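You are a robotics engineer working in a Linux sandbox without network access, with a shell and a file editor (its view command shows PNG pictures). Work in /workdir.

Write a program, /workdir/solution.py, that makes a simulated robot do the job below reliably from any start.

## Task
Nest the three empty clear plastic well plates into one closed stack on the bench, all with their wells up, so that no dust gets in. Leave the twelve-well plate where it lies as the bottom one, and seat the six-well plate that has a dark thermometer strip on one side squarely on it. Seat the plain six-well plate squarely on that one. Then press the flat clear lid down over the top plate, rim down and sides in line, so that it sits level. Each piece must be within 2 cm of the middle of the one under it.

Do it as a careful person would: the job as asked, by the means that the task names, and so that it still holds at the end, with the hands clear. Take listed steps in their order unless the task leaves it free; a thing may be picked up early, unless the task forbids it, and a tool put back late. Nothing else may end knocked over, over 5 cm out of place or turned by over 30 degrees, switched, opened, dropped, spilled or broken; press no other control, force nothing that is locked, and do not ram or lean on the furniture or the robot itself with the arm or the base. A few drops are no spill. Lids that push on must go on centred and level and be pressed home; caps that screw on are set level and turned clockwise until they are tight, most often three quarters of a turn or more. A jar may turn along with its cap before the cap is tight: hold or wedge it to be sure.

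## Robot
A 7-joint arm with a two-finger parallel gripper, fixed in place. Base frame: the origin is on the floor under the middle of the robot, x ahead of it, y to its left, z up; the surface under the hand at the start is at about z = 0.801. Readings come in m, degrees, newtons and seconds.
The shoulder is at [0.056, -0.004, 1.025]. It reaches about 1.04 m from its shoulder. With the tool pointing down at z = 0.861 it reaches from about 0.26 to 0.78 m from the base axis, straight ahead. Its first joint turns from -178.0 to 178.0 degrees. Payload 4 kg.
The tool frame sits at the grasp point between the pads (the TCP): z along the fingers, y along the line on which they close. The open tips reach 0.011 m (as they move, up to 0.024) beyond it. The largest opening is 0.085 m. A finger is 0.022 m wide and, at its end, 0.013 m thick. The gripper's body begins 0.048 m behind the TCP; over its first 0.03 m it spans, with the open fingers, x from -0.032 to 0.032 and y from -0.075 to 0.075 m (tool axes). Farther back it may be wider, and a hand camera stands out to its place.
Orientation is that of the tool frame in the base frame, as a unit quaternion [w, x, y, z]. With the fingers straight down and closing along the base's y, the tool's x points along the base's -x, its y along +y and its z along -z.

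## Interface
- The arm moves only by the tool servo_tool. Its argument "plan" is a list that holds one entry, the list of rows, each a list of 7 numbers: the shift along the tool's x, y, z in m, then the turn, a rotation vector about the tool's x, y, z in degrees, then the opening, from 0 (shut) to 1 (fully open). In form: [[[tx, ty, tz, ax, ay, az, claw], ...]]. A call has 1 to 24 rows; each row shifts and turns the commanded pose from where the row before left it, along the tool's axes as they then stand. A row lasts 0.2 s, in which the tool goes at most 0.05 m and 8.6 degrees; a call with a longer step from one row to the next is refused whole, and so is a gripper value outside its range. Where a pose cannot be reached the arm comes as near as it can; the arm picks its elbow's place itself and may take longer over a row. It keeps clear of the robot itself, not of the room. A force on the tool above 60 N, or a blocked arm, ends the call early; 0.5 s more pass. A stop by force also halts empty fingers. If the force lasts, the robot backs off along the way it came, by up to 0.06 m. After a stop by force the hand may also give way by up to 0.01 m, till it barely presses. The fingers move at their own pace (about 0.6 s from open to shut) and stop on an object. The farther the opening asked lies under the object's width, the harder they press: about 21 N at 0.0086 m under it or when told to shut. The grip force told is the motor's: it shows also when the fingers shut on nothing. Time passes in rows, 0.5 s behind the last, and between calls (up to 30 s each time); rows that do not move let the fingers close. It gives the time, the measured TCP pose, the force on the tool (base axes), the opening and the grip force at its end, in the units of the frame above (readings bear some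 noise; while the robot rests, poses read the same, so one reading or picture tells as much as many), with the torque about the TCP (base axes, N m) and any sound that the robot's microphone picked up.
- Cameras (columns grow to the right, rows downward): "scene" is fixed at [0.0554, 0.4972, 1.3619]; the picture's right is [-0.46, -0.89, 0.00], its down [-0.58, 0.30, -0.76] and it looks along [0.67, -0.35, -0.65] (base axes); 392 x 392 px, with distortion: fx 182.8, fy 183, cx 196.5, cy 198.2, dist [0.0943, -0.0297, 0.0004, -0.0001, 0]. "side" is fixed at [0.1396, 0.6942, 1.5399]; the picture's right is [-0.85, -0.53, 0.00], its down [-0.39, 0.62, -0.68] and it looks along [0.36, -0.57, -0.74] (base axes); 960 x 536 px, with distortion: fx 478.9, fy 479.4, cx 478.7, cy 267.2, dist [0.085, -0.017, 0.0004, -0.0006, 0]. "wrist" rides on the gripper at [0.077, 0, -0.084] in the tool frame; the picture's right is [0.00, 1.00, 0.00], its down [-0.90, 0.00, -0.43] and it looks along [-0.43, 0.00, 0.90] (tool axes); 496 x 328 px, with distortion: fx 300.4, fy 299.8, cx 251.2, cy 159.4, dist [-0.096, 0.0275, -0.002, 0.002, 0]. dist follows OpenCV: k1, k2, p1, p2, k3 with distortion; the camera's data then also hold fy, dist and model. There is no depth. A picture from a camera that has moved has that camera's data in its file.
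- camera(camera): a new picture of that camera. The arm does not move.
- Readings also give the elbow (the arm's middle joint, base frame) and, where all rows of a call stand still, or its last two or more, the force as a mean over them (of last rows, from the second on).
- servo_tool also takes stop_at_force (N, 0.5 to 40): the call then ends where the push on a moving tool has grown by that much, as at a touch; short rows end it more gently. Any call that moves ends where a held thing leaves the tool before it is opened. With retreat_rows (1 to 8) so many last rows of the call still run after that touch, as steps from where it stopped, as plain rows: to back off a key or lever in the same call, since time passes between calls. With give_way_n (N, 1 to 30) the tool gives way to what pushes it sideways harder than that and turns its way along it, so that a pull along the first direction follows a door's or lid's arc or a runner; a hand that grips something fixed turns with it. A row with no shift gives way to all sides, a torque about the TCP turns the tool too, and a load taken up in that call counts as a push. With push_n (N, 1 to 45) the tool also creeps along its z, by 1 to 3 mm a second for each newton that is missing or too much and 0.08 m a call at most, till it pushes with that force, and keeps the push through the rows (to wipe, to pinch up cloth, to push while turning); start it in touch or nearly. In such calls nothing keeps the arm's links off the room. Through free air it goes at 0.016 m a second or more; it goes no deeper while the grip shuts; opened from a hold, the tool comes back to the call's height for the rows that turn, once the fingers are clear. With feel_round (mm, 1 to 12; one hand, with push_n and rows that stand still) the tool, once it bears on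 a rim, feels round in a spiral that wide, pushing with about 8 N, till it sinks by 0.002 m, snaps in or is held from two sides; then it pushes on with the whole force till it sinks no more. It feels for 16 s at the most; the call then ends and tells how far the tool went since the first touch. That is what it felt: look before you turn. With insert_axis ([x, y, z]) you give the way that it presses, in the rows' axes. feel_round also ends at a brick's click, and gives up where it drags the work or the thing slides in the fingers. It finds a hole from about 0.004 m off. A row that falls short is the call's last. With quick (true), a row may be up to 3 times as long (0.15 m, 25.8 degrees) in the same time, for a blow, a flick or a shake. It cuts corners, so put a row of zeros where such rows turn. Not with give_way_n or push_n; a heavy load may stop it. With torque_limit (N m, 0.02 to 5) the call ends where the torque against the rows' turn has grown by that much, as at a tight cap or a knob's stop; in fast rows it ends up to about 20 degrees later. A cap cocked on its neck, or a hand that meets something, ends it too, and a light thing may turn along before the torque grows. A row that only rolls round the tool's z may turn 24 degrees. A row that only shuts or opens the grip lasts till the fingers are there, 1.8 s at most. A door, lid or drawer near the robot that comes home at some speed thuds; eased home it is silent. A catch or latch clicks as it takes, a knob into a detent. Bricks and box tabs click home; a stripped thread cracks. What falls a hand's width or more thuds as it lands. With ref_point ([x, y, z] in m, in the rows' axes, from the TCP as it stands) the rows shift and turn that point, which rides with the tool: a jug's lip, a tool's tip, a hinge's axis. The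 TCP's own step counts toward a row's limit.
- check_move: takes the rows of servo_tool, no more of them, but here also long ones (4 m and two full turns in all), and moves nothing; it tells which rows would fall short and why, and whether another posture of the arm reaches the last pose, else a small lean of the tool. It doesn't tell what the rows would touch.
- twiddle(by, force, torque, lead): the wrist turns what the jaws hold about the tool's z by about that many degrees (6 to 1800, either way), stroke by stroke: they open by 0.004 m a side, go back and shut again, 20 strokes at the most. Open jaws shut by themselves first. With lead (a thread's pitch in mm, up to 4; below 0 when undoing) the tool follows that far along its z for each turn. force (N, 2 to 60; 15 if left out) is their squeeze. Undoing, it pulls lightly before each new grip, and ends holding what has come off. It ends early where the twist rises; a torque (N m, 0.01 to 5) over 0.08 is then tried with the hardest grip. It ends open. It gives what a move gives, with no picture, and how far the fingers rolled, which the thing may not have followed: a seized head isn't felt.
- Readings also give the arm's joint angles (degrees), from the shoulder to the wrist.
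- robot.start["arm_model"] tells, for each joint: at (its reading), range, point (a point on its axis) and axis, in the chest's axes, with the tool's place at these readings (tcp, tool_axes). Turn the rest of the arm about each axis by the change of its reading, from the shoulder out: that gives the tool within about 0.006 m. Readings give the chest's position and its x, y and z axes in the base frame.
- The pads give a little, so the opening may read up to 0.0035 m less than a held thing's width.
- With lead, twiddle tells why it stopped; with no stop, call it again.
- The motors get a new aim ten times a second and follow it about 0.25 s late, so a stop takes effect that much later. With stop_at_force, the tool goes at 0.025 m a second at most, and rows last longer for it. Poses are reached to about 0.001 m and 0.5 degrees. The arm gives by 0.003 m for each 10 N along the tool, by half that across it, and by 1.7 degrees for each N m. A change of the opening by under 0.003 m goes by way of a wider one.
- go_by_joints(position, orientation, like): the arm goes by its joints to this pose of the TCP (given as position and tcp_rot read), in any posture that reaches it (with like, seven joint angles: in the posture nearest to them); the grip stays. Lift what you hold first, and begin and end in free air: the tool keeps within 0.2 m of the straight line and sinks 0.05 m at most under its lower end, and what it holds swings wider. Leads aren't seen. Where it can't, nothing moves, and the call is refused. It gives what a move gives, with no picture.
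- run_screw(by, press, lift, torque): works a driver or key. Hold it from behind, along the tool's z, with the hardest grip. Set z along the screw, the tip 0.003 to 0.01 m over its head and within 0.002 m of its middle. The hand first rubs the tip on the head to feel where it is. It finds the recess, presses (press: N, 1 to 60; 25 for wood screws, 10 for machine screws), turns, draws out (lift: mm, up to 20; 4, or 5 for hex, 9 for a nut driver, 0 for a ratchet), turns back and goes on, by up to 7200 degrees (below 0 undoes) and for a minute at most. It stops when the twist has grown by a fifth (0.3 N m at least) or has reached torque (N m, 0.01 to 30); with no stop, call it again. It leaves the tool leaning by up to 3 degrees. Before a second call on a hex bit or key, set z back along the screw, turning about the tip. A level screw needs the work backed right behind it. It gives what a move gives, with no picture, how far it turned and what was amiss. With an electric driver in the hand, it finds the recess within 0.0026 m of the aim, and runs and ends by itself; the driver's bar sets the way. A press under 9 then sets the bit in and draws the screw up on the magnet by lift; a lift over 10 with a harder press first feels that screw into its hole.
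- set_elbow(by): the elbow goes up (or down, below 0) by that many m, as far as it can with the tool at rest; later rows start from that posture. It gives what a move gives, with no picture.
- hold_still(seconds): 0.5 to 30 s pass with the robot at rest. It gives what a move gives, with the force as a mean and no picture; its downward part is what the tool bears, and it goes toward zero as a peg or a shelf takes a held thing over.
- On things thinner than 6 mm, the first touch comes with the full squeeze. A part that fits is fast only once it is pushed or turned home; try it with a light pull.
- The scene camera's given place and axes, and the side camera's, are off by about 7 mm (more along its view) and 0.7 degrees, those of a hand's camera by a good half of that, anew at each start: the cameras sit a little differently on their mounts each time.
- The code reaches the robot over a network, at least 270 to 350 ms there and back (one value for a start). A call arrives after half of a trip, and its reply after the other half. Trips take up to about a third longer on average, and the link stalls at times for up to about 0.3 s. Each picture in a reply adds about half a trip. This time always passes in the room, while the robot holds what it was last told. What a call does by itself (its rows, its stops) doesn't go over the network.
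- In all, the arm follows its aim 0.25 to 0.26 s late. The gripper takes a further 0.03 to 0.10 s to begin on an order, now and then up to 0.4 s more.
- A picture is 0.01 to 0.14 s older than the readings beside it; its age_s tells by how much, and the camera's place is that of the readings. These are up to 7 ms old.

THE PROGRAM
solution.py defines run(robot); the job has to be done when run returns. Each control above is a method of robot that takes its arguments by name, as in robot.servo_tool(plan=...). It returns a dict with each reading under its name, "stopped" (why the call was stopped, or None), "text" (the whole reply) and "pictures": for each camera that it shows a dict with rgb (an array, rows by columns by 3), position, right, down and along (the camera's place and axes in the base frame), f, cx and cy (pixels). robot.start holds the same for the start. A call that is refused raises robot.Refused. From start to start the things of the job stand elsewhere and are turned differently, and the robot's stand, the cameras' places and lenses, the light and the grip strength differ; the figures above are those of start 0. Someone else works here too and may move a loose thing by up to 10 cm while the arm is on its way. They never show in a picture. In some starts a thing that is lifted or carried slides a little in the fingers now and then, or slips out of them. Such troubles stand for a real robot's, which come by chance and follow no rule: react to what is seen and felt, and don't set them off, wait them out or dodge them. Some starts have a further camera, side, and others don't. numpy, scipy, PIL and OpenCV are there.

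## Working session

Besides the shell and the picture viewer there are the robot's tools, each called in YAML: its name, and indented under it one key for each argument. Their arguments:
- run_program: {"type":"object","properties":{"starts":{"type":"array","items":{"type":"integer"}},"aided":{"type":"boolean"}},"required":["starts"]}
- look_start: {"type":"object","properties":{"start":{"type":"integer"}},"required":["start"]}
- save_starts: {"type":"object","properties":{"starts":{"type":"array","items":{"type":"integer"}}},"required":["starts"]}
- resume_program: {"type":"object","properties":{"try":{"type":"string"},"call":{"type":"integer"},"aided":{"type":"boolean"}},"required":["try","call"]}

Start 0 reads:
time: 0.0
position: [0.5079, -0.0067, 1.0133]
tcp_rot: [0.0, 0.0, 1.0, 0.0]
wrist_force: [-0.1, -0.2, 0.3]
moment: [-0.01, -0.01, -0.01]
gripper_width: 0.0852
gripper_force: 0.1
joint angles: [-43.2, 46.0, -84.8, 85.5, 45.8, 89.3, 140.0]
elbow: [0.2686, -0.2114, 1.3206]
chest position: [0.0001, 0.0, 1.0249]
chest axes: [[1.0, 0.0, 0.0], [0.0, 1.0, 0.0], [0.0, 0.0, 1.0]]
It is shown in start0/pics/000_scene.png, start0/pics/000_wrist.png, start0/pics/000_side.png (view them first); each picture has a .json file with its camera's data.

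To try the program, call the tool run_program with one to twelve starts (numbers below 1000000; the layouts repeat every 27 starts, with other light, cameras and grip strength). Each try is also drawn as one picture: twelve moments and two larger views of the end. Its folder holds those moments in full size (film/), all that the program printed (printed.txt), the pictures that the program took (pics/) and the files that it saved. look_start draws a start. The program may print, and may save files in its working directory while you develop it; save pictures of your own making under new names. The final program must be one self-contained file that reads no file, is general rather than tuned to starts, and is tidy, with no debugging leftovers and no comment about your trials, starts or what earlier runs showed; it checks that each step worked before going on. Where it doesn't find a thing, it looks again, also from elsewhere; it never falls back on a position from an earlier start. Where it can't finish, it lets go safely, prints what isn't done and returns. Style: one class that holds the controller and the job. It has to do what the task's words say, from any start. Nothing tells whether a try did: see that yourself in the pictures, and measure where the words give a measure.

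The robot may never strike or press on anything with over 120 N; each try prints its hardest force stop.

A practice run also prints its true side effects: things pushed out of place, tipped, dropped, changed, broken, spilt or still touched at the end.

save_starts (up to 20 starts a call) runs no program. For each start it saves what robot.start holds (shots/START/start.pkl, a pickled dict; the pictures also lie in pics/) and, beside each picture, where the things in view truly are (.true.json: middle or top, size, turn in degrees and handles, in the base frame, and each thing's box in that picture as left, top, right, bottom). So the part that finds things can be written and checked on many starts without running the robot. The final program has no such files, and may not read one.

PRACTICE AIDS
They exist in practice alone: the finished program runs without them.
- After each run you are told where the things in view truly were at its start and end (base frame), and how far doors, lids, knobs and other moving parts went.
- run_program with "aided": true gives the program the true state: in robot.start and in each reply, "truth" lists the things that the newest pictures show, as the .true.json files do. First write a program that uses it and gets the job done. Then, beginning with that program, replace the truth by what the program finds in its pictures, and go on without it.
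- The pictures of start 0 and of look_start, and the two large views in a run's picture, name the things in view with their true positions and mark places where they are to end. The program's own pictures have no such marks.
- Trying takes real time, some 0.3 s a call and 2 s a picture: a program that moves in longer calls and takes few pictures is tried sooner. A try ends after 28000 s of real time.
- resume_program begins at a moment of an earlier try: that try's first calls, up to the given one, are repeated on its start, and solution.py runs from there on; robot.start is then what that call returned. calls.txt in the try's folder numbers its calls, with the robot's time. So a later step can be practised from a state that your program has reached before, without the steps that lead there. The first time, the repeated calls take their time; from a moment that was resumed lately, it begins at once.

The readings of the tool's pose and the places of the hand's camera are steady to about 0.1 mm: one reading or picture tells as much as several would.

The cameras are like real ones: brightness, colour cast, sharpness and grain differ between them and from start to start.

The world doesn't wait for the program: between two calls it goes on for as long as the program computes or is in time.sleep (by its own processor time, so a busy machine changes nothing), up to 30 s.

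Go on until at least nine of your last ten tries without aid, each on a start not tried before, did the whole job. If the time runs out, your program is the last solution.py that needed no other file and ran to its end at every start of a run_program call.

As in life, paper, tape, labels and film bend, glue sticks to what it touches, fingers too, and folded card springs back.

```bash
cd /workdir; ls -laR . | head -50; cat start0/pics/*.json; nproc; free -g; python3 -c "import cv2, scipy, numpy; print(cv2.__version__, scipy.__version__, numpy.__version__)"; python3 --version
```

```text
.:
total 16
drwxr-xr-x  4 agent agent 4096 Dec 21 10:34 .
drwxr-xr-x 22 root  root  4096 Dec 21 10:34 ..
drwxr-xr-x  2 agent agent 4096 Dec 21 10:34 pics
drwxr-xr-x  3 agent agent 4096 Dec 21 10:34 start0

./pics:
total 8
drwxr-xr-x 2 agent agent 4096 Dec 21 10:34 .
drwxr-xr-x 4 agent agent 4096 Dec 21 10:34 ..

./start0:
total 12
drwxr-xr-x 3 agent agent 4096 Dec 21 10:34 .
drwxr-xr-x 4 agent agent 4096 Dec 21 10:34 ..
drwxr-xr-x 2 agent agent 4096 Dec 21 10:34 pics

./start0/pics:
total 1128
drwxr-xr-x 2 agent agent   4096 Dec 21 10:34 .
drwxr-xr-x 3 agent agent   4096 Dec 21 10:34 ..
-rw-r--r-- 1 agent agent    278 Jan  1  1970 000_scene.json
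-rw-r--r-- 1 agent agent 230825 Jan  1  1970 000_scene.png
-rw-r--r-- 1 agent agent    276 Jan  1  1970 000_side.json
-rw-r--r-- 1 agent agent 690664 Jan  1  1970 000_side.png
-rw-r--r-- 1 agent agent    269 Jan  1  1970 000_wrist.json
-rw-r--r-- 1 agent agent 205416 Jan  1  1970 000_wrist.png
{"position": [0.0554, 0.4972, 1.3619], "right": [-0.4587, -0.8886, 0.0], "down": [-0.5807, 0.2997, -0.7569], "along": [0.6726, -0.3472, -0.6535], "f": 182.8, "cx": 196.5, "cy": 198.2, "fy": 183.0, "dist": [0.0943, -0.0297, 0.0004, -0.0001, 0], "model": "radial", "age_s": 0.031}{"position": [0.1396, 0.6942, 1.5399], "right": [-0.8474, -0.5309, 0.0], "down": [-0.3907, 0.6236, -0.6771], "along": [0.3595, -0.5738, -0.7359], "f": 478.9, "cx": 478.7, "cy": 267.2, "fy": 479.4, "dist": [0.085, -0.017, 0.0004, -0.0006, 0], "model": "radial", "age_s": 0.042}{"position": [0.4315, -0.0069, 1.098], "right": [0.0003, 1.0, 0.0002], "down": [0.9025, -0.0004, 0.4306], "along": [0.4306, -0.0, -0.9025], "f": 300.4, "cx": 251.2, "cy": 159.4, "fy": 299.8, "dist": [-0.096, 0.0275, -0.002, 0.002, 0], "model": "radial", "age_s": 0.041}2
               total        used        free      shared  buff/cache   available
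Mem:               3           0           3           0           0           3
Swap:              0           0           0
4.12.0 1.16.1 2.3.5
Python 3.13.15
```

View /workdir/start0/pics/000_scene.png

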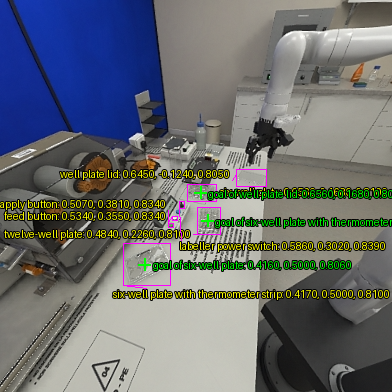

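View /workdir/start0/pics/000_wrist.png

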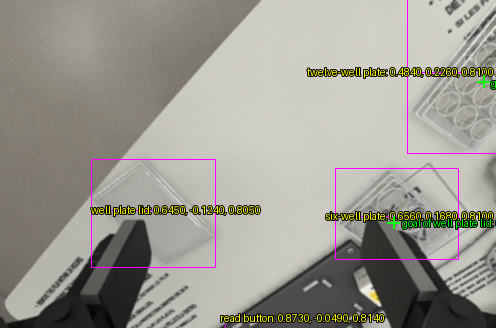

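View /workdir/start0/pics/000_side.png

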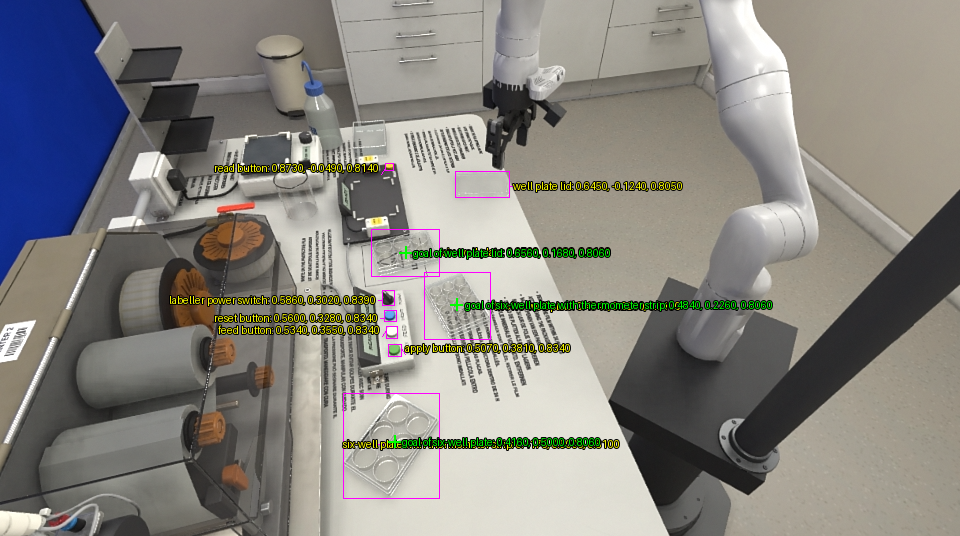

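save_starts:
  starts: [0,1,2,3,4,5,6,7,8,9,10,11,12,13,14,15,16,17,18,19]

```text
shots/0: start.pkl, pics/000_scene.true.json, pics/000_wrist.true.json, pics/000_side.true.json
shots/1: start.pkl, pics/000_scene.true.json, pics/000_wrist.true.json, pics/000_side.true.json
shots/2: start.pkl, pics/000_scene.true.json, pics/000_wrist.true.json, pics/000_side.true.json
shots/3: start.pkl, pics/000_scene.true.json, pics/000_wrist.true.json, pics/000_side.true.json
shots/4: start.pkl, pics/000_scene.true.json, pics/000_wrist.true.json, pics/000_side.true.json
shots/5: start.pkl, pics/000_scene.true.json, pics/000_wrist.true.json, pics/000_side.true.json
shots/6: start.pkl, pics/000_scene.true.json, pics/000_wrist.true.json, pics/000_side.true.json
shots/7: start.pkl, pics/000_scene.true.json, pics/000_wrist.true.json, pics/000_side.true.json
shots/8: start.pkl, pics/000_scene.true.json, pics/000_wrist.true.json, pics/000_side.true.json
shots/9: start.pkl, pics/000_scene.true.json, pics/000_wrist.true.json, pics/000_side.true.json
shots/10: start.pkl, pics/000_scene.true.json, pics/000_wrist.true.json, pics/000_side.true.json
shots/11: start.pkl, pics/000_scene.true.json, pics/000_wrist.true.json, pics/000_side.true.json
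shots/12: start.pkl, pics/000_scene.true.json, pics/000_wrist.true.json, pics/000_side.true.json
shots/13: start.pkl, pics/000_scene.true.json, pics/000_wrist.true.json, pics/000_side.true.json
shots/14: start.pkl, pics/000_scene.true.json, pics/000_wrist.true.json, pics/000_side.true.json
shots/15: start.pkl, pics/000_scene.true.json, pics/000_wrist.true.json, pics/000_side.true.json
shots/16: start.pkl, pics/000_scene.true.json, pics/000_wrist.true.json, pics/000_side.true.json
shots/17: start.pkl, pics/000_scene.true.json, pics/000_wrist.true.json, pics/000_side.true.json
shots/18: start.pkl, pics/000_scene.true.json, pics/000_wrist.true.json, pics/000_side.true.json
shots/19: start.pkl, pics/000_scene.true.json, pics/000_wrist.true.json, pics/000_side.true.json
```

save_starts:
  starts: [20,21,22,23,24,25,26,27,28,29,30,31,32,33,34,35,36,37,38,39]

```text
shots/20: start.pkl, pics/000_scene.true.json, pics/000_wrist.true.json, pics/000_side.true.json
shots/21: start.pkl, pics/000_scene.true.json, pics/000_wrist.true.json, pics/000_side.true.json
shots/22: start.pkl, pics/000_scene.true.json, pics/000_wrist.true.json, pics/000_side.true.json
shots/23: start.pkl, pics/000_scene.true.json, pics/000_wrist.true.json, pics/000_side.true.json
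shots/24: start.pkl, pics/000_scene.true.json, pics/000_wrist.true.json, pics/000_side.true.json
shots/25: start.pkl, pics/000_scene.true.json, pics/000_wrist.true.json, pics/000_side.true.json
shots/26: start.pkl, pics/000_scene.true.json, pics/000_wrist.true.json, pics/000_side.true.json
shots/27: start.pkl, pics/000_scene.true.json, pics/000_wrist.true.json, pics/000_side.true.json
shots/28: start.pkl, pics/000_scene.true.json, pics/000_wrist.true.json, pics/000_side.true.json
shots/29: start.pkl, pics/000_scene.true.json, pics/000_wrist.true.json, pics/000_side.true.json
shots/30: start.pkl, pics/000_scene.true.json, pics/000_wrist.true.json, pics/000_side.true.json
shots/31: start.pkl, pics/000_scene.true.json, pics/000_wrist.true.json, pics/000_side.true.json
shots/32: start.pkl, pics/000_scene.true.json, pics/000_wrist.true.json, pics/000_side.true.json
shots/33: start.pkl, pics/000_scene.true.json, pics/000_wrist.true.json, pics/000_side.true.json
shots/34: start.pkl, pics/000_scene.true.json, pics/000_wrist.true.json, pics/000_side.true.json
shots/35: start.pkl, pics/000_scene.true.json, pics/000_wrist.true.json, pics/000_side.true.json
shots/36: start.pkl, pics/000_scene.true.json, pics/000_wrist.true.json, pics/000_side.true.json
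shots/37: start.pkl, pics/000_scene.true.json, pics/000_wrist.true.json, pics/000_side.true.json
shots/38: start.pkl, pics/000_scene.true.json, pics/000_wrist.true.json, pics/000_side.true.json
shots/39: start.pkl, pics/000_scene.true.json, pics/000_wrist.true.json, pics/000_side.true.json
```

```bash
cd /workdir; ls -R shots/0; python3 -c "
import json,pickle
for c in ['scene','wrist','side']:
    print(c); 
    d=json.load(open(f'shots/0/pics/000_{c}.true.json'))
    print(json.dumps(d)[:3500])
s=pickle.load(open('shots/0/start.pkl','rb'))
for k,v in s.items():
    if k!='pictures': print(k,':',v)
print({k:{a:(b if a!='rgb' else b.shape) for a,b in v.items()} for k,v in s['pictures'].items()})
"
```

```text
shots/0:
pics
start.pkl

shots/0/pics:
000_scene.json
000_scene.png
000_scene.true.json
000_side.json
000_side.png
000_side.true.json
000_wrist.json
000_wrist.png
000_wrist.true.json
scene
{"time_s": 0.0, "things": [{"name": "six-well plate with thermometer strip", "centre": [0.417, 0.5, 0.81], "size": [0.128, 0.086, 0.02], "yaw": 92.0, "tilt": 0, "foot_top_z": [0.8, 0.82], "box": [123, 243, 170, 285]}, {"name": "twelve-well plate", "centre": [0.484, 0.226, 0.81], "size": [0.128, 0.085, 0.02], "yaw": 149.0, "tilt": 0, "foot_top_z": [0.8, 0.82], "box": [197, 207, 220, 234]}, {"name": "six-well plate", "centre": [0.656, 0.168, 0.81], "size": [0.128, 0.085, 0.02], "yaw": 51.0, "tilt": 0, "foot_top_z": [0.8, 0.82], "box": [187, 184, 216, 201]}, {"name": "well plate lid", "centre": [0.645, -0.124, 0.805], "size": [0.128, 0.086, 0.01], "yaw": -145.0, "tilt": 0, "foot_top_z": [0.8, 0.81], "box": [236, 169, 266, 186]}, {"name": "labeller power switch", "centre": [0.586, 0.302, 0.839], "handles": [[0.586, 0.302, 0.844]], "moves": "turns", "axis": [0.0, 0.0, -1.0], "pivot":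 [0.586, 0.302, 0.83], "now": 60.0, "shut_open": [0.0, 60.0], "box": [179, 201, 184, 208]}, {"name": "reset button", "centre": [0.56, 0.328, 0.834], "handles": [[0.56, 0.328, 0.837]], "moves": "slides", "axis": [0.0, 0.0, -1.0], "now": -0.0, "shut_open": [0.0, 0.004]}, {"name": "feed button", "centre": [0.534, 0.355, 0.834], "handles": [[0.534, 0.355, 0.837]], "moves": "slides", "axis": [0.0, 0.0, -1.0], "now": -0.0, "shut_open": [0.0, 0.004], "box": [172, 216, 177, 220]}, {"name": "read button", "centre": [0.873, -0.049, 0.814], "handles": [[0.873, -0.049, 0.817]], "moves": "slides", "axis": [0.0, 0.0, -1.0], "now": -0.0, "shut_open": [0.0, 0.004]}, {"name": "apply button", "centre": [0.507, 0.381, 0.834], "handles": [[0.507, 0.381, 0.837]], "moves": "slides", "axis": [0.0, 0.0, -1.0], "now": -0.0, "shut_open": [0.0, 0.004], "box": [168, 223, 173, 227]}]}
wrist
{"time_s": 0.0, "things": [{"name": "six-well plate with thermometer strip", "centre": [0.417, 0.5, 0.81], "size": [0.128, 0.086, 0.02], "yaw": 92.0, "tilt": 0, "foot_top_z": [0.8, 0.82]}, {"name": "twelve-well plate", "centre": [0.484, 0.226, 0.81], "size": [0.128, 0.085, 0.02], "yaw": 149.0, "tilt": 0, "foot_top_z": [0.8, 0.82], "box": [407, -8, 520, 153]}, {"name": "six-well plate", "centre": [0.656, 0.168, 0.81], "size": [0.128, 0.085, 0.02], "yaw": 51.0, "tilt": 0, "foot_top_z": [0.8, 0.82], "box": [335, 168, 458, 259]}, {"name": "well plate lid", "centre": [0.645, -0.124, 0.805], "size": [0.128, 0.086, 0.01], "yaw": -145.0, "tilt": 0, "foot_top_z": [0.8, 0.81], "box": [91, 159, 215, 267]}, {"name": "labeller power switch", "centre": [0.586, 0.302, 0.839], "handles": [[0.586, 0.302, 0.844]], "moves": "turns", "axis": [0.0, 0.0, -1.0], "pivot": [0.586, 0.302, 0.83], "now": 60.0, "shut_open": [0.0, 60.0]}, {"name":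 "reset button", "centre": [0.56, 0.328, 0.834], "handles": [[0.56, 0.328, 0.837]], "moves": "slides", "axis": [0.0, 0.0, -1.0], "now": -0.0, "shut_open": [0.0, 0.004]}, {"name": "feed button", "centre": [0.534, 0.355, 0.834], "handles": [[0.534, 0.355, 0.837]], "moves": "slides", "axis": [0.0, 0.0, -1.0], "now": -0.0, "shut_open": [0.0, 0.004]}, {"name": "read button", "centre": [0.873, -0.049, 0.814], "handles": [[0.873, -0.049, 0.817]], "moves": "slides", "axis": [0.0, 0.0, -1.0], "now": -0.0, "shut_open": [0.0, 0.004], "box": [220, 334, 233, 339]}, {"name": "apply button", "centre": [0.507, 0.381, 0.834], "handles": [[0.507, 0.381, 0.837]], "moves": "slides", "axis": [0.0, 0.0, -1.0], "now": -0.0, "shut_open": [0.0, 0.004]}]}
side
{"time_s": 0.0, "things": [{"name": "six-well plate with thermometer strip", "centre": [0.417, 0.5, 0.81], "size": [0.128, 0.086, 0.02], "yaw": 92.0, "tilt": 0, "foot_top_z": [0.8, 0.82], "box": [343, 393, 439, 498]}, {"name": "twelve-well plate", "centre": [0.484, 0.226, 0.81], "size": [0.128, 0.085, 0.02], "yaw": 149.0, "tilt": 0, "foot_top_z": [0.8, 0.82], "box": [424, 272, 490, 339]}, {"name": "six-well plate", "centre": [0.656, 0.168, 0.81], "size": [0.128, 0.085, 0.02], "yaw": 51.0, "tilt": 0, "foot_top_z": [0.8, 0.82], "box": [371, 229, 439, 276]}, {"name": "well plate lid", "centre": [0.645, -0.124, 0.805], "size": [0.128, 0.086, 0.01], "yaw": -145.0, "tilt": 0, "foot_top_z": [0.8, 0.81], "box": [455, 171, 509, 197]}, {"name": "labeller power switch", "centre": [0.586, 0.302, 0.839], "handles": [[0.586, 0.302, 0.844]], "moves": "turns", "axis": [0.0, 0.0, -1.0], "pivot": [0.586, 0.302, 0.83], "now": 60.0, "shut_open": [0.0, 60.0], "box": [382, 290, 394, 305]}, {"name": "reset button", "centre": [0.56, 0.328, 0.834], "handles": [[0.56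, 0.328, 0.837]], "moves": "slides", "axis": [0.0, 0.0, -1.0], "now": -0.0, "shut_open": [0.0, 0.004], "box": [384, 310, 396, 321]}, {"name": "feed button", "centre": [0.534, 0.355, 0.834], "handles": [[0.534, 0.355, 0.837]], "moves": "slides", "axis": [0.0, 0.0, -1.0], "now": -0.0, "shut_open": [0.0, 0.004], "box": [386, 326, 397, 338]}, {"name": "read button", "centre": [0.873, -0.049, 0.814], "handles": [[0.873, -0.049, 0.817]], "moves": "slides", "axis": [0.0, 0.0, -1.0], "now": -0.0, "shut_open": [0.0, 0.004], "box": [385, 163, 393, 170]}, {"name": "apply button", "centre": [0.507, 0.381, 0.834], "handles": [[0.507, 0.381, 0.837]], "moves": "slides", "axis": [0.0, 0.0, -1.0], "now": -0.0, "shut_open": [0.0, 0.004], "box": [388, 344, 401, 356]}]}
stopped : None
text : time: 0.0
position: [0.5079, -0.0067, 1.0133]
tcp_rot: [0.0, 0.0, 1.0, 0.0]
wrist_force: [-0.1, -0.2, 0.3]
moment: [-0.01, -0.01, -0.01]
gripper_width: 0.0852
gripper_force: 0.1
joint angles: [-43.2, 46.0, -84.8, 85.5, 45.8, 89.3, 140.0]
elbow: [0.2686, -0.2114, 1.3206]
chest position: [0.0001, 0.0, 1.0249]
chest axes: [[1.0, 0.0, 0.0], [0.0, 1.0, 0.0], [0.0, 0.0, 1.0]]
time : 0.0
position : [0.5079, -0.0067, 1.0133]
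tcp_rot : [0.0, 0.0, 1.0, 0.0]
wrist_force : [-0.1, -0.2, 0.3]
moment : [-0.01, -0.01, -0.01]
gripper_width : 0.0852
gripper_force : 0.1
joint angles : [-43.2, 46.0, -84.8, 85.5, 45.8, 89.3, 140.0]
elbow : [0.2686, -0.2114, 1.3206]
chest position : [0.0001, 0.0, 1.0249]
chest axes : [[1.0, 0.0, 0.0], [0.0, 1.0, 0.0], [0.0, 0.0, 1.0]]
arm_model : {'at': [-43.2, 46.0, -84.77, 85.51, 45.77, 89.35, 140.04], 'range': [[-175.0, 175.0], [-126.0, 126.0], [-175.0, 175.0], [2.0, 145.0], [-175.0, 175.0], [-117.0, 117.0], [-175.0, 175.0]], 'point': [[0.06, 0.0, -0.1284], [0.0563, -0.0039, 0.0], [0.1623, -0.1122, 0.1462], [0.2698, -0.2123, 0.2969], [0.4267, -0.075, 0.2991], [0.5078, -0.0069, 0.298], [0.5078, -0.0068, 0.1305]], 'axis': [[0.0, 0.0, 1.0], [0.6845, 0.729, 0.0], [-0.5243, 0.4924, -0.6947], [-0.4419, 0.54, 0.7163], [-0.7666, -0.642, 0.011], [-0.642, 0.7667, -0.0003], [-0.0005, 0.0, 1.0]], 'slides': [False, False, False, False, False, False, False], 'tcp': [0.5079, -0.0068, -0.0115], 'tool_axes': [[-1.0, 0.0003, -0.0005], [0.0003, 1.0, 0.0], [0.0005, 0.0, -1.0]]}
{'scene': {'position': array([0.0554, 0.4972, 1.3619]), 'right': array([-0.4587, -0.8886,  0.    ]), 'down': array([-0.5807,  0.2997, -0.7569]), 'along': array([ 0.6726, -0.3472, -0.6535]), 'f': 182.8, 'cx': 196.5, 'cy': 198.2, 'fy': 183.0, 'dist': array([ 0.0943, -0.0297,  0.0004, -0.0001,  0.    ]), 'model': 'radial', 'age_s': 0.031, 'rgb': (392, 392, 3)}, 'wrist': {'position': array([ 0.4315, -0.0069,  1.098 ]), 'right': array([3.e-04, 1.e+00, 2.e-04]), 'down': array([ 9.025e-01, -4.000e-04,  4.306e-01]), 'along': array([ 0.4306, -0.    , -0.9025]), 'f': 300.4, 'cx': 251.2, 'cy': 159.4, 'fy': 299.8, 'dist': array([-0.096 ,  0.0275, -0.002 ,  0.002 ,  0.    ]), 'model': 'radial', 'age_s': 0.041, 'rgb': (328, 496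, 3)}, 'side': {'position': array([0.1396, 0.6942, 1.5399]), 'right': array([-0.8474, -0.5309,  0.    ]), 'down': array([-0.3907,  0.6236, -0.6771]), 'along': array([ 0.3595, -0.5738, -0.7359]), 'f': 478.9, 'cx': 478.7, 'cy': 267.2, 'fy': 479.4, 'dist': array([ 0.085 , -0.017 ,  0.0004, -0.0006,  0.    ]), 'model': 'radial', 'age_s': 0.042, 'rgb': (536, 960, 3)}}
```

```bash
cd /workdir; python3 -c "
import json,pickle,numpy as np
for i in range(40):
    d=json.load(open(f'shots/{i}/pics/000_scene.true.json'))
    s=pickle.load(open(f'shots/{i}/start.pkl','rb'))
    o=[]
    for t in d['things']:
        if 'size' in t: o.append('%s(%.3f %.3f %.3f y%4d t%d)'%({'six-well plate with thermometer strip':'T','twelve-well plate':'12','six-well plate':'6','well plate lid':'L'}.get(t['name'],t['name']),*t['centre'],t['yaw'],t['tilt']))
    print(i,' '.join(o),[k[:2] for k in s['pictures']], s['position'], s['gripper_width'])
"
python3 -c "
import json,pickle,numpy as np
for i in range(40):
    d=json.load(open(f'/workdir/shots/{i}/pics/000_scene.true.json'))
    s=pickle.load(open(f'/workdir/shots/{i}/start.pkl','rb'))
    print(i,[t['size'] for t in d['things'] if 'size' in t][:4], [t['centre'] for t in d['things'] if t['name']=='apply button'], s['chest position'],s['tcp_rot'], s['pictures']['scene']['position'], s['pictures']['wrist']['f'],s['pictures']['wrist']['rgb'].shape)
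"
```

```text
0 T(0.417 0.500 0.810 y  92 t0) 12(0.484 0.226 0.810 y 149 t0) 6(0.656 0.168 0.810 y  51 t0) L(0.645 -0.124 0.805 y-145 t0) ['sc', 'wr', 'si'] [0.5079, -0.0067, 1.0133] 0.0852
1 T(0.431 0.394 0.810 y 161 t0) 12(0.204 0.239 0.810 y   7 t0) 6(0.609 0.132 0.810 y 122 t0) L(0.479 -0.009 0.805 y -88 t0) ['sc', 'wr', 'si'] [0.4396, -0.1352, 1.071] 0.0853
2 T(0.483 0.509 0.810 y -61 t0) 12(0.494 0.078 0.810 y-171 t0) 6(0.666 0.139 0.810 y  46 t0) L(0.687 -0.174 0.805 y-109 t0) ['sc', 'wr', 'si'] [0.3197, 0.3303, 1.077] 0.0853
3 T(0.531 0.454 0.810 y  27 t0) 12(0.551 0.136 0.810 y 165 t0) 6(0.721 0.098 0.810 y-126 t0) L(0.746 -0.147 0.805 y 149 t0) ['sc', 'wr', 'si'] [0.4349, 0.1493, 1.0089] 0.0851
4 T(0.464 0.432 0.810 y 118 t0) 12(0.484 0.058 0.810 y 131 t0) 6(0.671 0.089 0.810 y-127 t0) L(0.677 -0.161 0.805 y   5 t0) ['sc', 'wr', 'si'] [0.4626, -0.2854, 1.0198] 0.085
5 T(0.373 0.419 0.810 y  61 t0) 12(0.429 -0.003 0.810 y 115 t0) 6(0.632 0.084 0.810 y  73 t0) L(0.652 -0.157 0.805 y 111 t0) ['sc', 'wr', 'si'] [0.4098, -0.2084, 1.1073] 0.085
6 T(0.563 0.458 0.810 y-119 t0) 12(0.570 0.123 0.810 y 133 t0) 6(0.722 0.164 0.810 y-115 t0) L(0.745 -0.083 0.805 y -37 t0) ['sc', 'wr', 'si'] [0.4947, 0.0813, 1.0061] 0.0851
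7 T(0.482 0.474 0.810 y  92 t0) 12(0.346 0.287 0.810 y   6 t0) 6(0.721 0.153 0.810 y  28 t0) L(0.530 0.113 0.805 y -64 t0) ['sc', 'wr', 'si'] [0.4153, 0.1324, 1.0985] 0.0854
8 T(0.518 0.527 0.810 y -23 t0) 12(0.276 0.360 0.810 y -43 t0) 6(0.704 0.193 0.810 y-147 t0) L(0.771 -0.080 0.805 y  26 t0) ['sc', 'wr', 'si'] [0.4587, 0.0337, 1.099] 0.0849
9 T(0.477 0.488 0.811 y -42 t1) 12(0.409 0.087 0.810 y 142 t0) 6(0.487 0.290 0.810 y 134 t0) L(0.629 -0.136 0.805 y 158 t0) ['sc', 'wr', 'si'] [0.474, -0.143, 1.0256] 0.0852
10 T(0.402 0.524 0.810 y 143 t0) 12(0.345 0.226 0.810 y 129 t0) 6(0.669 0.189 0.810 y-113 t0) L(0.707 -0.140 0.805 y-171 t0) ['sc', 'wr', 'si'] [0.4585, 0.0362, 1.0464] 0.0854
11 T(0.495 0.357 0.811 y -42 t1) 12(0.415 0.183 0.810 y-151 t0) 6(0.617 0.096 0.810 y 142 t0) L(0.462 0.002 0.805 y-118 t0) ['sc', 'wr', 'si'] [0.4449, 0.1147, 1.0652] 0.0853
12 T(0.295 0.455 0.810 y  36 t0) 12(0.319 0.161 0.810 y-119 t0) 6(0.589 0.130 0.810 y -35 t0) L(0.476 -0.008 0.805 y  28 t0) ['sc', 'wr', 'si'] [0.4016, 0.1491, 1.0925] 0.085
13 T(0.364 0.513 0.810 y-167 t0) 12(0.274 0.246 0.810 y-122 t0) 6(0.677 0.192 0.811 y-113 t1) L(0.706 -0.092 0.805 y -92 t0) ['sc', 'wr', 'si'] [0.3852, 0.2509, 1.1069] 0.0852
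14 T(0.434 0.467 0.810 y 114 t0) 12(0.320 0.349 0.810 y  62 t0) 6(0.674 0.186 0.810 y  90 t0) L(0.814 -0.105 0.805 y-115 t0) ['sc', 'wr', 'si'] [0.4251, 0.175, 1.0088] 0.0853
15 T(0.330 0.531 0.810 y  51 t0) 12(0.361 0.199 0.810 y  32 t0) 6(0.614 0.216 0.810 y  -1 t0) L(0.614 -0.116 0.805 y -97 t0) ['sc', 'wr', 'si'] [0.2879, 0.3434, 1.0255] 0.0852
16 T(0.447 0.438 0.810 y -29 t0) 12(0.380 0.079 0.810 y  83 t0) 6(0.636 0.106 0.810 y  27 t0) L(0.658 -0.087 0.805 y   4 t0) ['sc', 'wr', 'si'] [0.4352, -0.1469, 1.0774] 0.0854
17 T(0.510 0.388 0.811 y   7 t1) 12(0.435 0.178 0.810 y -60 t0) 6(0.713 0.120 0.810 y -16 t0) L(0.619 -0.007 0.805 y 173 t0) label reel(0.765 0.494 1.012 y -45 t90) ['sc', 'wr', 'si'] [0.475, 0.2638, 1.0455] 0.0852
18 T(0.462 0.402 0.810 y-106 t0) 12(0.483 0.104 0.810 y 138 t0) 6(0.629 0.156 0.810 y  33 t0) L(0.686 -0.054 0.805 y 168 t0) ['sc', 'wr', 'si'] [0.2286, 0.3658, 1.0626] 0.0853
19 T(0.494 0.418 0.810 y -21 t0) 12(0.530 0.115 0.810 y -40 t0) 6(0.688 0.154 0.811 y  52 t1) L(0.669 -0.081 0.805 y-135 t0) label reel(0.765 0.494 1.012 y -45 t90) ['sc', 'wr', 'si'] [0.4062, 0.2897, 1.0967] 0.0852
20 T(0.610 -0.064 0.811 y   3 t1) 12(0.364 -0.055 0.810 y -74 t0) 6(0.628 -0.347 0.811 y -83 t1) L(0.411 -0.655 0.805 y-176 t0) ['sc', 'wr', 'si'] [0.4543, -0.0718, 1.1049] 0.0853
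21 T(0.490 0.481 0.810 y-104 t0) 12(0.417 0.143 0.810 y  52 t0) 6(0.757 0.155 0.810 y -36 t0) L(0.762 -0.118 0.805 y 143 t0) label reel(0.800 0.529 1.012 y -45 t90) ['sc', 'wr', 'si'] [0.4775, 0.2593, 1.0174] 0.085
22 T(0.423 0.364 0.810 y -81 t0) 12(0.590 0.087 0.810 y-169 t0) 6(0.711 0.176 0.810 y -40 t0) L(0.745 -0.114 0.805 y  49 t0) ['sc', 'wr', 'si'] [0.3126, 0.2907, 1.095] 0.085
23 T(0.375 0.453 0.810 y 112 t0) 12(0.358 0.151 0.810 y 116 t0) 6(0.667 0.129 0.810 y 128 t0) L(0.713 -0.208 0.805 y-113 t0) label reel(0.694 0.494 1.012 y -45 t90) ['sc', 'wr', 'si'] [0.4424, 0.2434, 1.0533] 0.0852
24 T(0.289 0.526 0.810 y 126 t0) 12(0.424 0.117 0.810 y-147 t0) 6(0.633 0.193 0.810 y  79 t0) L(0.710 -0.150 0.805 y -99 t0) label reel(0.694 0.565 1.012 y -45 t90) ['sc', 'wr', 'si'] [0.3125, 0.3628, 1.0428] 0.0854
25 T(0.410 0.397 0.810 y -25 t0) 12(0.382 0.151 0.810 y -58 t0) 6(0.667 0.159 0.810 y  41 t0) L(0.673 -0.166 0.805 y-151 t0) label reel(0.730 0.529 1.012 y -45 t90) ['sc', 'wr', 'si'] [0.5033, 0.2053, 1.0] 0.0852
26 T(0.493 0.421 0.810 y  10 t0) 12(0.525 0.009 0.810 y  60 t0) 6(0.660 0.123 0.810 y -24 t0) L(0.697 -0.083 0.805 y  -4 t0) ['sc', 'wr', 'si'] [0.4366, -0.1435, 1.0876] 0.0852
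27 T(0.416 0.500 0.810 y  92 t0) 12(0.484 0.226 0.810 y 149 t0) 6(0.656 0.169 0.810 y  51 t0) L(0.645 -0.124 0.805 y-145 t0) ['sc', 'wr', 'si'] [0.3053, 0.3439, 1.1056] 0.0849
28 T(0.431 0.394 0.810 y 161 t0) 12(0.204 0.239 0.810 y   7 t0) 6(0.609 0.132 0.810 y 122 t0) L(0.479 -0.009 0.805 y -88 t0) label reel(0.694 0.494 1.012 y -45 t90) ['sc', 'wr', 'si'] [0.4046, 0.2186, 1.099] 0.0852
29 T(0.483 0.509 0.810 y -61 t0) 12(0.494 0.078 0.810 y-171 t0) 6(0.666 0.139 0.810 y  46 t0) L(0.687 -0.174 0.805 y-109 t0) ['sc', 'wr', 'si'] [0.4343, 0.1503, 1.027] 0.0849
30 T(0.531 0.454 0.810 y  27 t0) 12(0.551 0.136 0.810 y 165 t0) 6(0.721 0.098 0.810 y-126 t0) L(0.746 -0.147 0.805 y 149 t0) ['sc', 'wr', 'si'] [0.4655, -0.2808, 1.017] 0.0848
31 T(0.464 0.432 0.810 y 118 t0) 12(0.484 0.058 0.810 y 131 t0) 6(0.671 0.089 0.810 y-127 t0) L(0.677 -0.161 0.805 y   5 t0) ['sc', 'wr', 'si'] [0.4402, -0.1287, 1.0629] 0.0855
32 T(0.373 0.419 0.810 y  61 t0) 12(0.429 -0.003 0.810 y 115 t0) 6(0.632 0.084 0.810 y  73 t0) L(0.652 -0.157 0.805 y 111 t0) label reel(0.694 0.494 1.012 y -45 t90) ['sc', 'wr', 'si'] [0.3451, 0.3036, 1.0523] 0.085
33 T(0.563 0.458 0.810 y-119 t0) 12(0.570 0.123 0.810 y 133 t0) 6(0.722 0.164 0.810 y-115 t0) L(0.745 -0.083 0.805 y -37 t0) ['sc', 'wr', 'si'] [0.3712, 0.2711, 1.1051] 0.0853
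34 T(0.482 0.474 0.810 y  92 t0) 12(0.346 0.286 0.810 y   6 t0) 6(0.721 0.153 0.810 y  28 t0) L(0.530 0.113 0.805 y -64 t0) ['sc', 'wr', 'si'] [0.4401, -0.1122, 1.0856] 0.0849
35 T(0.518 0.527 0.810 y -23 t0) 12(0.276 0.360 0.810 y -43 t0) 6(0.704 0.193 0.810 y-147 t0) L(0.771 -0.080 0.805 y  26 t0) ['sc', 'wr', 'si'] [0.2452, 0.3889, 1.0426] 0.0853
36 T(0.478 0.488 0.811 y -42 t1) 12(0.409 0.087 0.810 y 142 t0) 6(0.487 0.290 0.810 y 134 t0) L(0.629 -0.136 0.805 y 158 t0) ['sc', 'wr', 'si'] [0.2105, 0.4338, 1.0209] 0.0851
37 T(0.402 0.524 0.810 y 143 t0) 12(0.345 0.226 0.810 y 129 t0) 6(0.669 0.189 0.810 y-113 t0) L(0.707 -0.140 0.805 y-171 t0) ['sc', 'wr', 'si'] [0.4567, -0.1408, 1.1064] 0.0855
38 T(0.495 0.357 0.811 y -42 t1) 12(0.415 0.183 0.810 y-151 t0) 6(0.617 0.095 0.810 y 142 t0) L(0.462 0.001 0.805 y-118 t0) label reel(0.730 0.458 1.012 y -45 t90) ['sc', 'wr', 'si'] [0.4154, 0.1843, 1.0758] 0.0852
39 T(0.295 0.455 0.810 y  36 t0) 12(0.319 0.161 0.810 y-119 t0) 6(0.589 0.130 0.810 y -35 t0) L(0.476 -0.008 0.805 y  28 t0) label reel(0.694 0.494 1.012 y -45 t90) ['sc', 'wr', 'si'] [0.4273, 0.3357, 1.0641] 0.0851
0 [[0.128, 0.086, 0.02], [0.128, 0.085, 0.02], [0.128, 0.085, 0.02], [0.128, 0.086, 0.01]] [[0.507, 0.381, 0.834]] [0.0001, 0.0, 1.0249] [0.0, 0.0, 1.0, 0.0] [0.0554 0.4972 1.3619] 300.4 (328, 496, 3)
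1 [[0.128, 0.086, 0.02], [0.128, 0.085, 0.02], [0.128, 0.085, 0.02], [0.128, 0.086, 0.01]] [] [0.0, 0.0001, 1.0246] [0.0, 0.0, 1.0, 0.0] [0.054  0.6449 1.5222] 300.4 (328, 496, 3)
2 [[0.128, 0.086, 0.02], [0.128, 0.085, 0.02], [0.128, 0.085, 0.02], [0.128, 0.086, 0.01]] [[0.542, 0.346, 0.834]] [0.0001, 0.0001, 1.0247] [0.0, 0.0, 1.0, 0.0] [ 0.0581 -0.6396  1.5169] 300.4 (328, 496, 3)
3 [[0.128, 0.086, 0.02], [0.128, 0.085, 0.02], [0.128, 0.085, 0.02], [0.128, 0.086, 0.01]] [[0.578, 0.311, 0.834]] [0.0, 0.0, 1.0247] [0.0, 0.0, 1.0, 0.0] [ 0.0557 -0.4942  1.3661] 300.4 (328, 496, 3)
4 [[0.128, 0.086, 0.02], [0.128, 0.085, 0.02], [0.128, 0.085, 0.02], [0.128, 0.086, 0.01]] [] [-0.0, -0.0001, 1.0249] [0.0, 0.0, 1.0, 0.0] [0.2217 0.4952 1.3608] 300.4 (328, 496, 3)
5 [[0.128, 0.086, 0.02], [0.128, 0.085, 0.02], [0.128, 0.085, 0.02], [0.128, 0.086, 0.01]] [] [-0.0001, 0.0002, 1.0249] [0.0, 0.0, 1.0, 0.0] [0.2219 0.6439 1.362 ] 300.4 (328, 496, 3)
6 [[0.128, 0.086, 0.02], [0.128, 0.085, 0.02], [0.128, 0.085, 0.02], [0.128, 0.086, 0.01]] [[0.613, 0.346, 0.834]] [0.0, 0.0, 1.0248] [0.001, 0.0, 1.0, 0.0] [0.2209 0.646  1.5201] 300.4 (328, 496, 3)
7 [[0.128, 0.086, 0.02], [0.128, 0.085, 0.02], [0.128, 0.085, 0.02], [0.128, 0.086, 0.01]] [[0.613, 0.346, 0.834]] [0.0001, 0.0, 1.0248] [0.001, 0.0, 1.0, 0.001] [ 0.2214 -0.4922  1.3651] 300.4 (328, 496, 3)
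8 [[0.128, 0.086, 0.02], [0.128, 0.085, 0.02], [0.128, 0.085, 0.02], [0.128, 0.086, 0.01]] [] [-0.0, -0.0001, 1.0249] [0.0, 0.0, 1.0, 0.0] [0.2242 0.497  1.3609] 300.4 (328, 496, 3)
9 [[0.128, 0.086, 0.02], [0.128, 0.085, 0.02], [0.128, 0.085, 0.02], [0.128, 0.086, 0.01]] [] [-0.0001, 0.0, 1.025] [0.0, 0.0, 1.0, 0.0] [0.0541 0.4963 1.3611] 300.4 (328, 496, 3)
10 [[0.128, 0.086, 0.02], [0.128, 0.085, 0.02], [0.128, 0.085, 0.02], [0.128, 0.086, 0.01]] [[0.578, 0.381, 0.834]] [0.0001, -0.0, 1.0248] [0.0, 0.0, 1.0, 0.0] [ 0.0547 -0.6461  1.5218] 300.4 (328, 496, 3)
11 [[0.128, 0.086, 0.02], [0.128, 0.085, 0.02], [0.128, 0.085, 0.02], [0.128, 0.086, 0.01]] [[0.542, 0.275, 0.834]] [-0.0, 0.0001, 1.0248] [0.0, 0.0, 1.0, 0.0] [0.2241 0.4965 1.5211] 300.4 (328, 496, 3)
12 [[0.128, 0.086, 0.02], [0.128, 0.085, 0.02], [0.128, 0.085, 0.02], [0.128, 0.086, 0.01]] [[0.507, 0.311, 0.834]] [-0.0, -0.0001, 1.0247] [0.0, 0.0, 1.0, 0.0] [ 0.0548 -0.6438  1.3651] 300.4 (328, 496, 3)
13 [[0.128, 0.086, 0.02], [0.128, 0.085, 0.02], [0.128, 0.085, 0.02], [0.128, 0.086, 0.01]] [[0.542, 0.346, 0.834]] [-0.0, -0.0001, 1.025] [0.0, 0.0, 1.0, 0.0] [ 0.0551 -0.4943  1.3643] 300.4 (328, 496, 3)
14 [[0.128, 0.086, 0.02], [0.128, 0.085, 0.02], [0.128, 0.085, 0.02], [0.128, 0.086, 0.01]] [[0.578, 0.381, 0.834]] [0.0001, -0.0001, 1.0247] [0.0, 0.0, 1.0, 0.0] [ 0.0541 -0.6473  1.5206] 300.4 (328, 496, 3)
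15 [[0.128, 0.086, 0.02], [0.128, 0.085, 0.02], [0.128, 0.085, 0.02], [0.128, 0.086, 0.01]] [[0.507, 0.381, 0.834]] [-0.0001, 0.0001, 1.0247] [0.0, 0.0, 1.0, 0.0] [ 0.3996 -0.6435  1.3622] 300.4 (328, 496, 3)
16 [[0.128, 0.086, 0.02], [0.128, 0.085, 0.02], [0.128, 0.085, 0.02], [0.128, 0.086, 0.01]] [] [0.0, -0.0001, 1.0247] [0.0, 0.0, 1.0, 0.0] [0.2236 0.6449 1.3619] 300.4 (328, 496, 3)
17 [[0.128, 0.086, 0.02], [0.128, 0.085, 0.02], [0.128, 0.085, 0.02], [0.128, 0.086, 0.01]] [[0.578, 0.311, 0.834]] [0.0, -0.0001, 1.0246] [0.0, 0.0, 1.0, 0.0] [ 0.0507 -0.6445  1.5212] 300.4 (328, 496, 3)
18 [[0.128, 0.086, 0.02], [0.128, 0.085, 0.02], [0.128, 0.085, 0.02], [0.128, 0.086, 0.01]] [[0.542, 0.346, 0.834]] [-0.0001, -0.0001, 1.0248] [0.0, 0.0, 1.0, 0.0] [0.3984 0.4961 1.3603] 300.4 (328, 496, 3)
19 [[0.128, 0.086, 0.02], [0.128, 0.085, 0.02], [0.128, 0.085, 0.02], [0.128, 0.086, 0.01]] [[0.578, 0.31, 0.834]] [0.0001, -0.0001, 1.0248] [0.0, 0.0, 1.0, 0.0] [ 0.2243 -0.6439  1.364 ] 300.4 (328, 496, 3)
20 [[0.128, 0.086, 0.02], [0.128, 0.085, 0.02], [0.128, 0.085, 0.02], [0.128, 0.086, 0.01]] [[0.628, -0.139, 0.834]] [-0.0002, -0.0001, 1.0248] [0.0, 0.0, 1.0, 0.0] [0.0522 0.6428 1.5238] 300.4 (328, 496, 3)
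21 [[0.128, 0.086, 0.02], [0.128, 0.085, 0.02], [0.128, 0.085, 0.02], [0.128, 0.086, 0.01]] [[0.613, 0.346, 0.834]] [0.0001, 0.0001, 1.0247] [0.0, 0.0, 1.0, 0.0] [ 0.053  -0.6453  1.5212] 300.4 (328, 496, 3)
22 [[0.128, 0.086, 0.02], [0.128, 0.085, 0.02], [0.128, 0.085, 0.02], [0.128, 0.086, 0.01]] [[0.542, 0.346, 0.834]] [0.0001, -0.0001, 1.0248] [0.0, 0.0, 1.0, 0.0] [ 0.0542 -0.645   1.5223] 300.4 (328, 496, 3)
23 [[0.128, 0.086, 0.02], [0.128, 0.085, 0.02], [0.128, 0.085, 0.02], [0.128, 0.086, 0.01]] [[0.507, 0.31, 0.834]] [-0.0, 0.0001, 1.0249] [0.0, 0.0, 1.0, 0.0] [ 0.0544 -0.6447  1.3628] 300.4 (328, 496, 3)
24 [[0.128, 0.086, 0.02], [0.128, 0.085, 0.02], [0.128, 0.085, 0.02], [0.128, 0.086, 0.01]] [[0.507, 0.381, 0.834]] [0.0001, -0.0, 1.0247] [0.0, 0.0, 1.0, 0.0] [ 0.4013 -0.4947  1.3612] 300.4 (328, 496, 3)
25 [[0.128, 0.086, 0.02], [0.128, 0.085, 0.02], [0.128, 0.085, 0.02], [0.128, 0.086, 0.01]] [[0.542, 0.346, 0.834]] [-0.0001, 0.0002, 1.0248] [0.0, 0.0, 1.0, 0.0] [ 0.2236 -0.4954  1.3615] 300.4 (328, 496, 3)
26 [[0.128, 0.086, 0.02], [0.128, 0.085, 0.02], [0.128, 0.085, 0.02], [0.128, 0.086, 0.01]] [] [0.0001, 0.0001, 1.0249] [0.0, 0.0, 1.0, 0.0] [0.0541 0.6449 1.5223] 300.4 (328, 496, 3)
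27 [[0.128, 0.086, 0.02], [0.128, 0.085, 0.02], [0.128, 0.085, 0.02], [0.128, 0.086, 0.01]] [[0.507, 0.381, 0.834]] [0.0002, -0.0001, 1.0248] [0.0, 0.0, 1.0, 0.0] [ 0.2234 -0.6431  1.3644] 300.4 (328, 496, 3)
28 [[0.128, 0.086, 0.02], [0.128, 0.085, 0.02], [0.128, 0.085, 0.02], [0.128, 0.086, 0.01]] [[0.507, 0.311, 0.834]] [-0.0, 0.0, 1.0249] [0.0, 0.0, 1.0, 0.0] [0.2225 0.4953 1.361 ] 300.4 (328, 496, 3)
29 [[0.128, 0.086, 0.02], [0.128, 0.085, 0.02], [0.128, 0.085, 0.02], [0.128, 0.086, 0.01]] [[0.542, 0.346, 0.834]] [-0.0001, 0.0002, 1.0247] [0.0, 0.0, 1.0, 0.0] [ 0.0545 -0.644   1.5239] 300.4 (328, 496, 3)
30 [[0.128, 0.086, 0.02], [0.128, 0.085, 0.02], [0.128, 0.085, 0.02], [0.128, 0.086, 0.01]] [] [0.0001, 0.0001, 1.0247] [0.001, -0.001, 1.0, 0.0] [0.0545 0.6455 1.3622] 300.4 (328, 496, 3)
31 [[0.128, 0.086, 0.02], [0.128, 0.085, 0.02], [0.128, 0.085, 0.02], [0.128, 0.086, 0.01]] [] [-0.0001, 0.0001, 1.0247] [0.0, 0.0, 1.0, 0.0] [0.0547 0.4961 1.3618] 300.4 (328, 496, 3)
32 [[0.128, 0.086, 0.02], [0.128, 0.085, 0.02], [0.128, 0.085, 0.02], [0.128, 0.086, 0.01]] [[0.507, 0.311, 0.834]] [0.0001, -0.0, 1.0249] [0.0, 0.0, 1.0, 0.001] [ 0.4028 -0.6439  1.3625] 300.4 (328, 496, 3)
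33 [[0.128, 0.086, 0.02], [0.128, 0.085, 0.02], [0.128, 0.085, 0.02], [0.128, 0.086, 0.01]] [[0.613, 0.346, 0.834]] [-0.0, 0.0002, 1.0248] [0.0, 0.0, 1.0, 0.001] [ 0.0554 -0.4942  1.3652] 300.4 (328, 496, 3)
34 [[0.128, 0.086, 0.02], [0.128, 0.085, 0.02], [0.128, 0.085, 0.02], [0.128, 0.086, 0.01]] [] [0.0, -0.0, 1.0249] [0.0, 0.0, 1.0, 0.0] [0.0544 0.4959 1.5216] 300.4 (328, 496, 3)
35 [[0.128, 0.086, 0.02], [0.128, 0.085, 0.02], [0.128, 0.085, 0.02], [0.128, 0.086, 0.01]] [[0.578, 0.381, 0.834]] [-0.0, -0.0002, 1.0248] [0.0, 0.0, 1.0, 0.0] [0.3989 0.6462 1.3601] 300.4 (328, 496, 3)
36 [[0.128, 0.086, 0.02], [0.128, 0.085, 0.02], [0.128, 0.085, 0.02], [0.128, 0.086, 0.01]] [[0.507, 0.381, 0.834]] [-0.0, 0.0001, 1.0249] [0.0, 0.0, 1.0, 0.0] [0.3981 0.4961 1.3602] 300.4 (328, 496, 3)
37 [[0.128, 0.086, 0.02], [0.128, 0.085, 0.02], [0.128, 0.085, 0.02], [0.128, 0.086, 0.01]] [] [-0.0, -0.0001, 1.0247] [0.001, 0.0, 1.0, 0.0] [0.2238 0.6456 1.3615] 300.4 (328, 496, 3)
38 [[0.128, 0.086, 0.02], [0.128, 0.085, 0.02], [0.128, 0.085, 0.02], [0.128, 0.086, 0.01]] [[0.542, 0.275, 0.834]] [-0.0, -0.0001, 1.0246] [0.0, 0.0, 1.0, 0.0] [0.2234 0.4963 1.3607] 300.4 (328, 496, 3)
39 [[0.128, 0.086, 0.02], [0.128, 0.085, 0.02], [0.128, 0.085, 0.02], [0.128, 0.086, 0.01]] [[0.507, 0.311, 0.834]] [-0.0003, 0.0, 1.0249] [0.0, 0.0, 1.0, 0.0] [ 0.2228 -0.6447  1.5216] 300.4 (328, 496, 3)
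```

View /workdir/shots/0/pics/000_side.png

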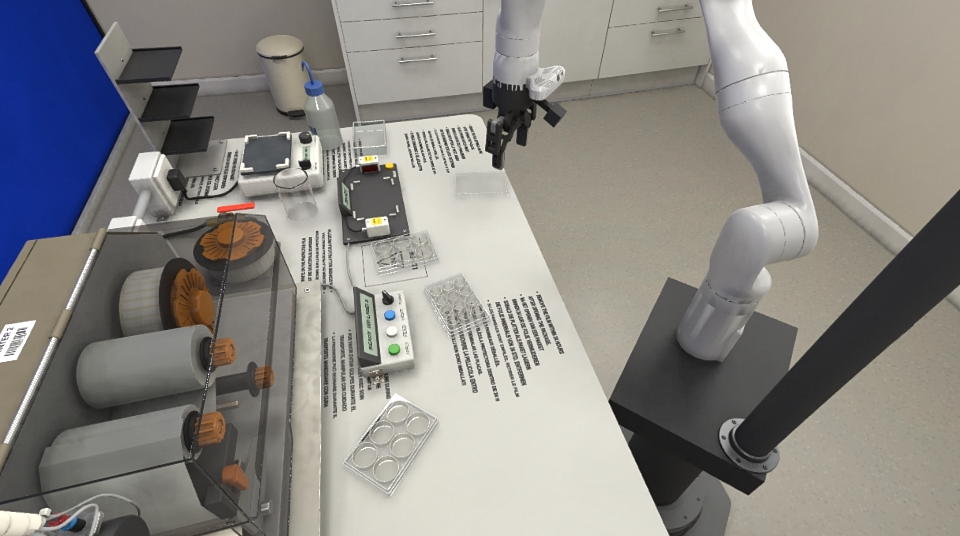

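```bash
cd /workdir; mkdir -p v; python3 -c "
import cv2,numpy as np
ims=[cv2.imread(f'shots/{i}/pics/000_side.png') for i in [1,8,14,20]]
print([i.shape for i in ims])
cv2.imwrite('v/a.png',np.vstack([np.hstack(ims[:2]),np.hstack(ims[2:])]))
ims=[cv2.imread(f'shots/{i}/pics/000_wrist.png') for i in range(16)]
cv2.imwrite('v/b.png',np.vstack([np.hstack(ims[4*k:4*k+4]) for k in range(4)]))
"
```

```text
[(536, 960, 3), (536, 960, 3), (536, 960, 3), (536, 960, 3)]
```

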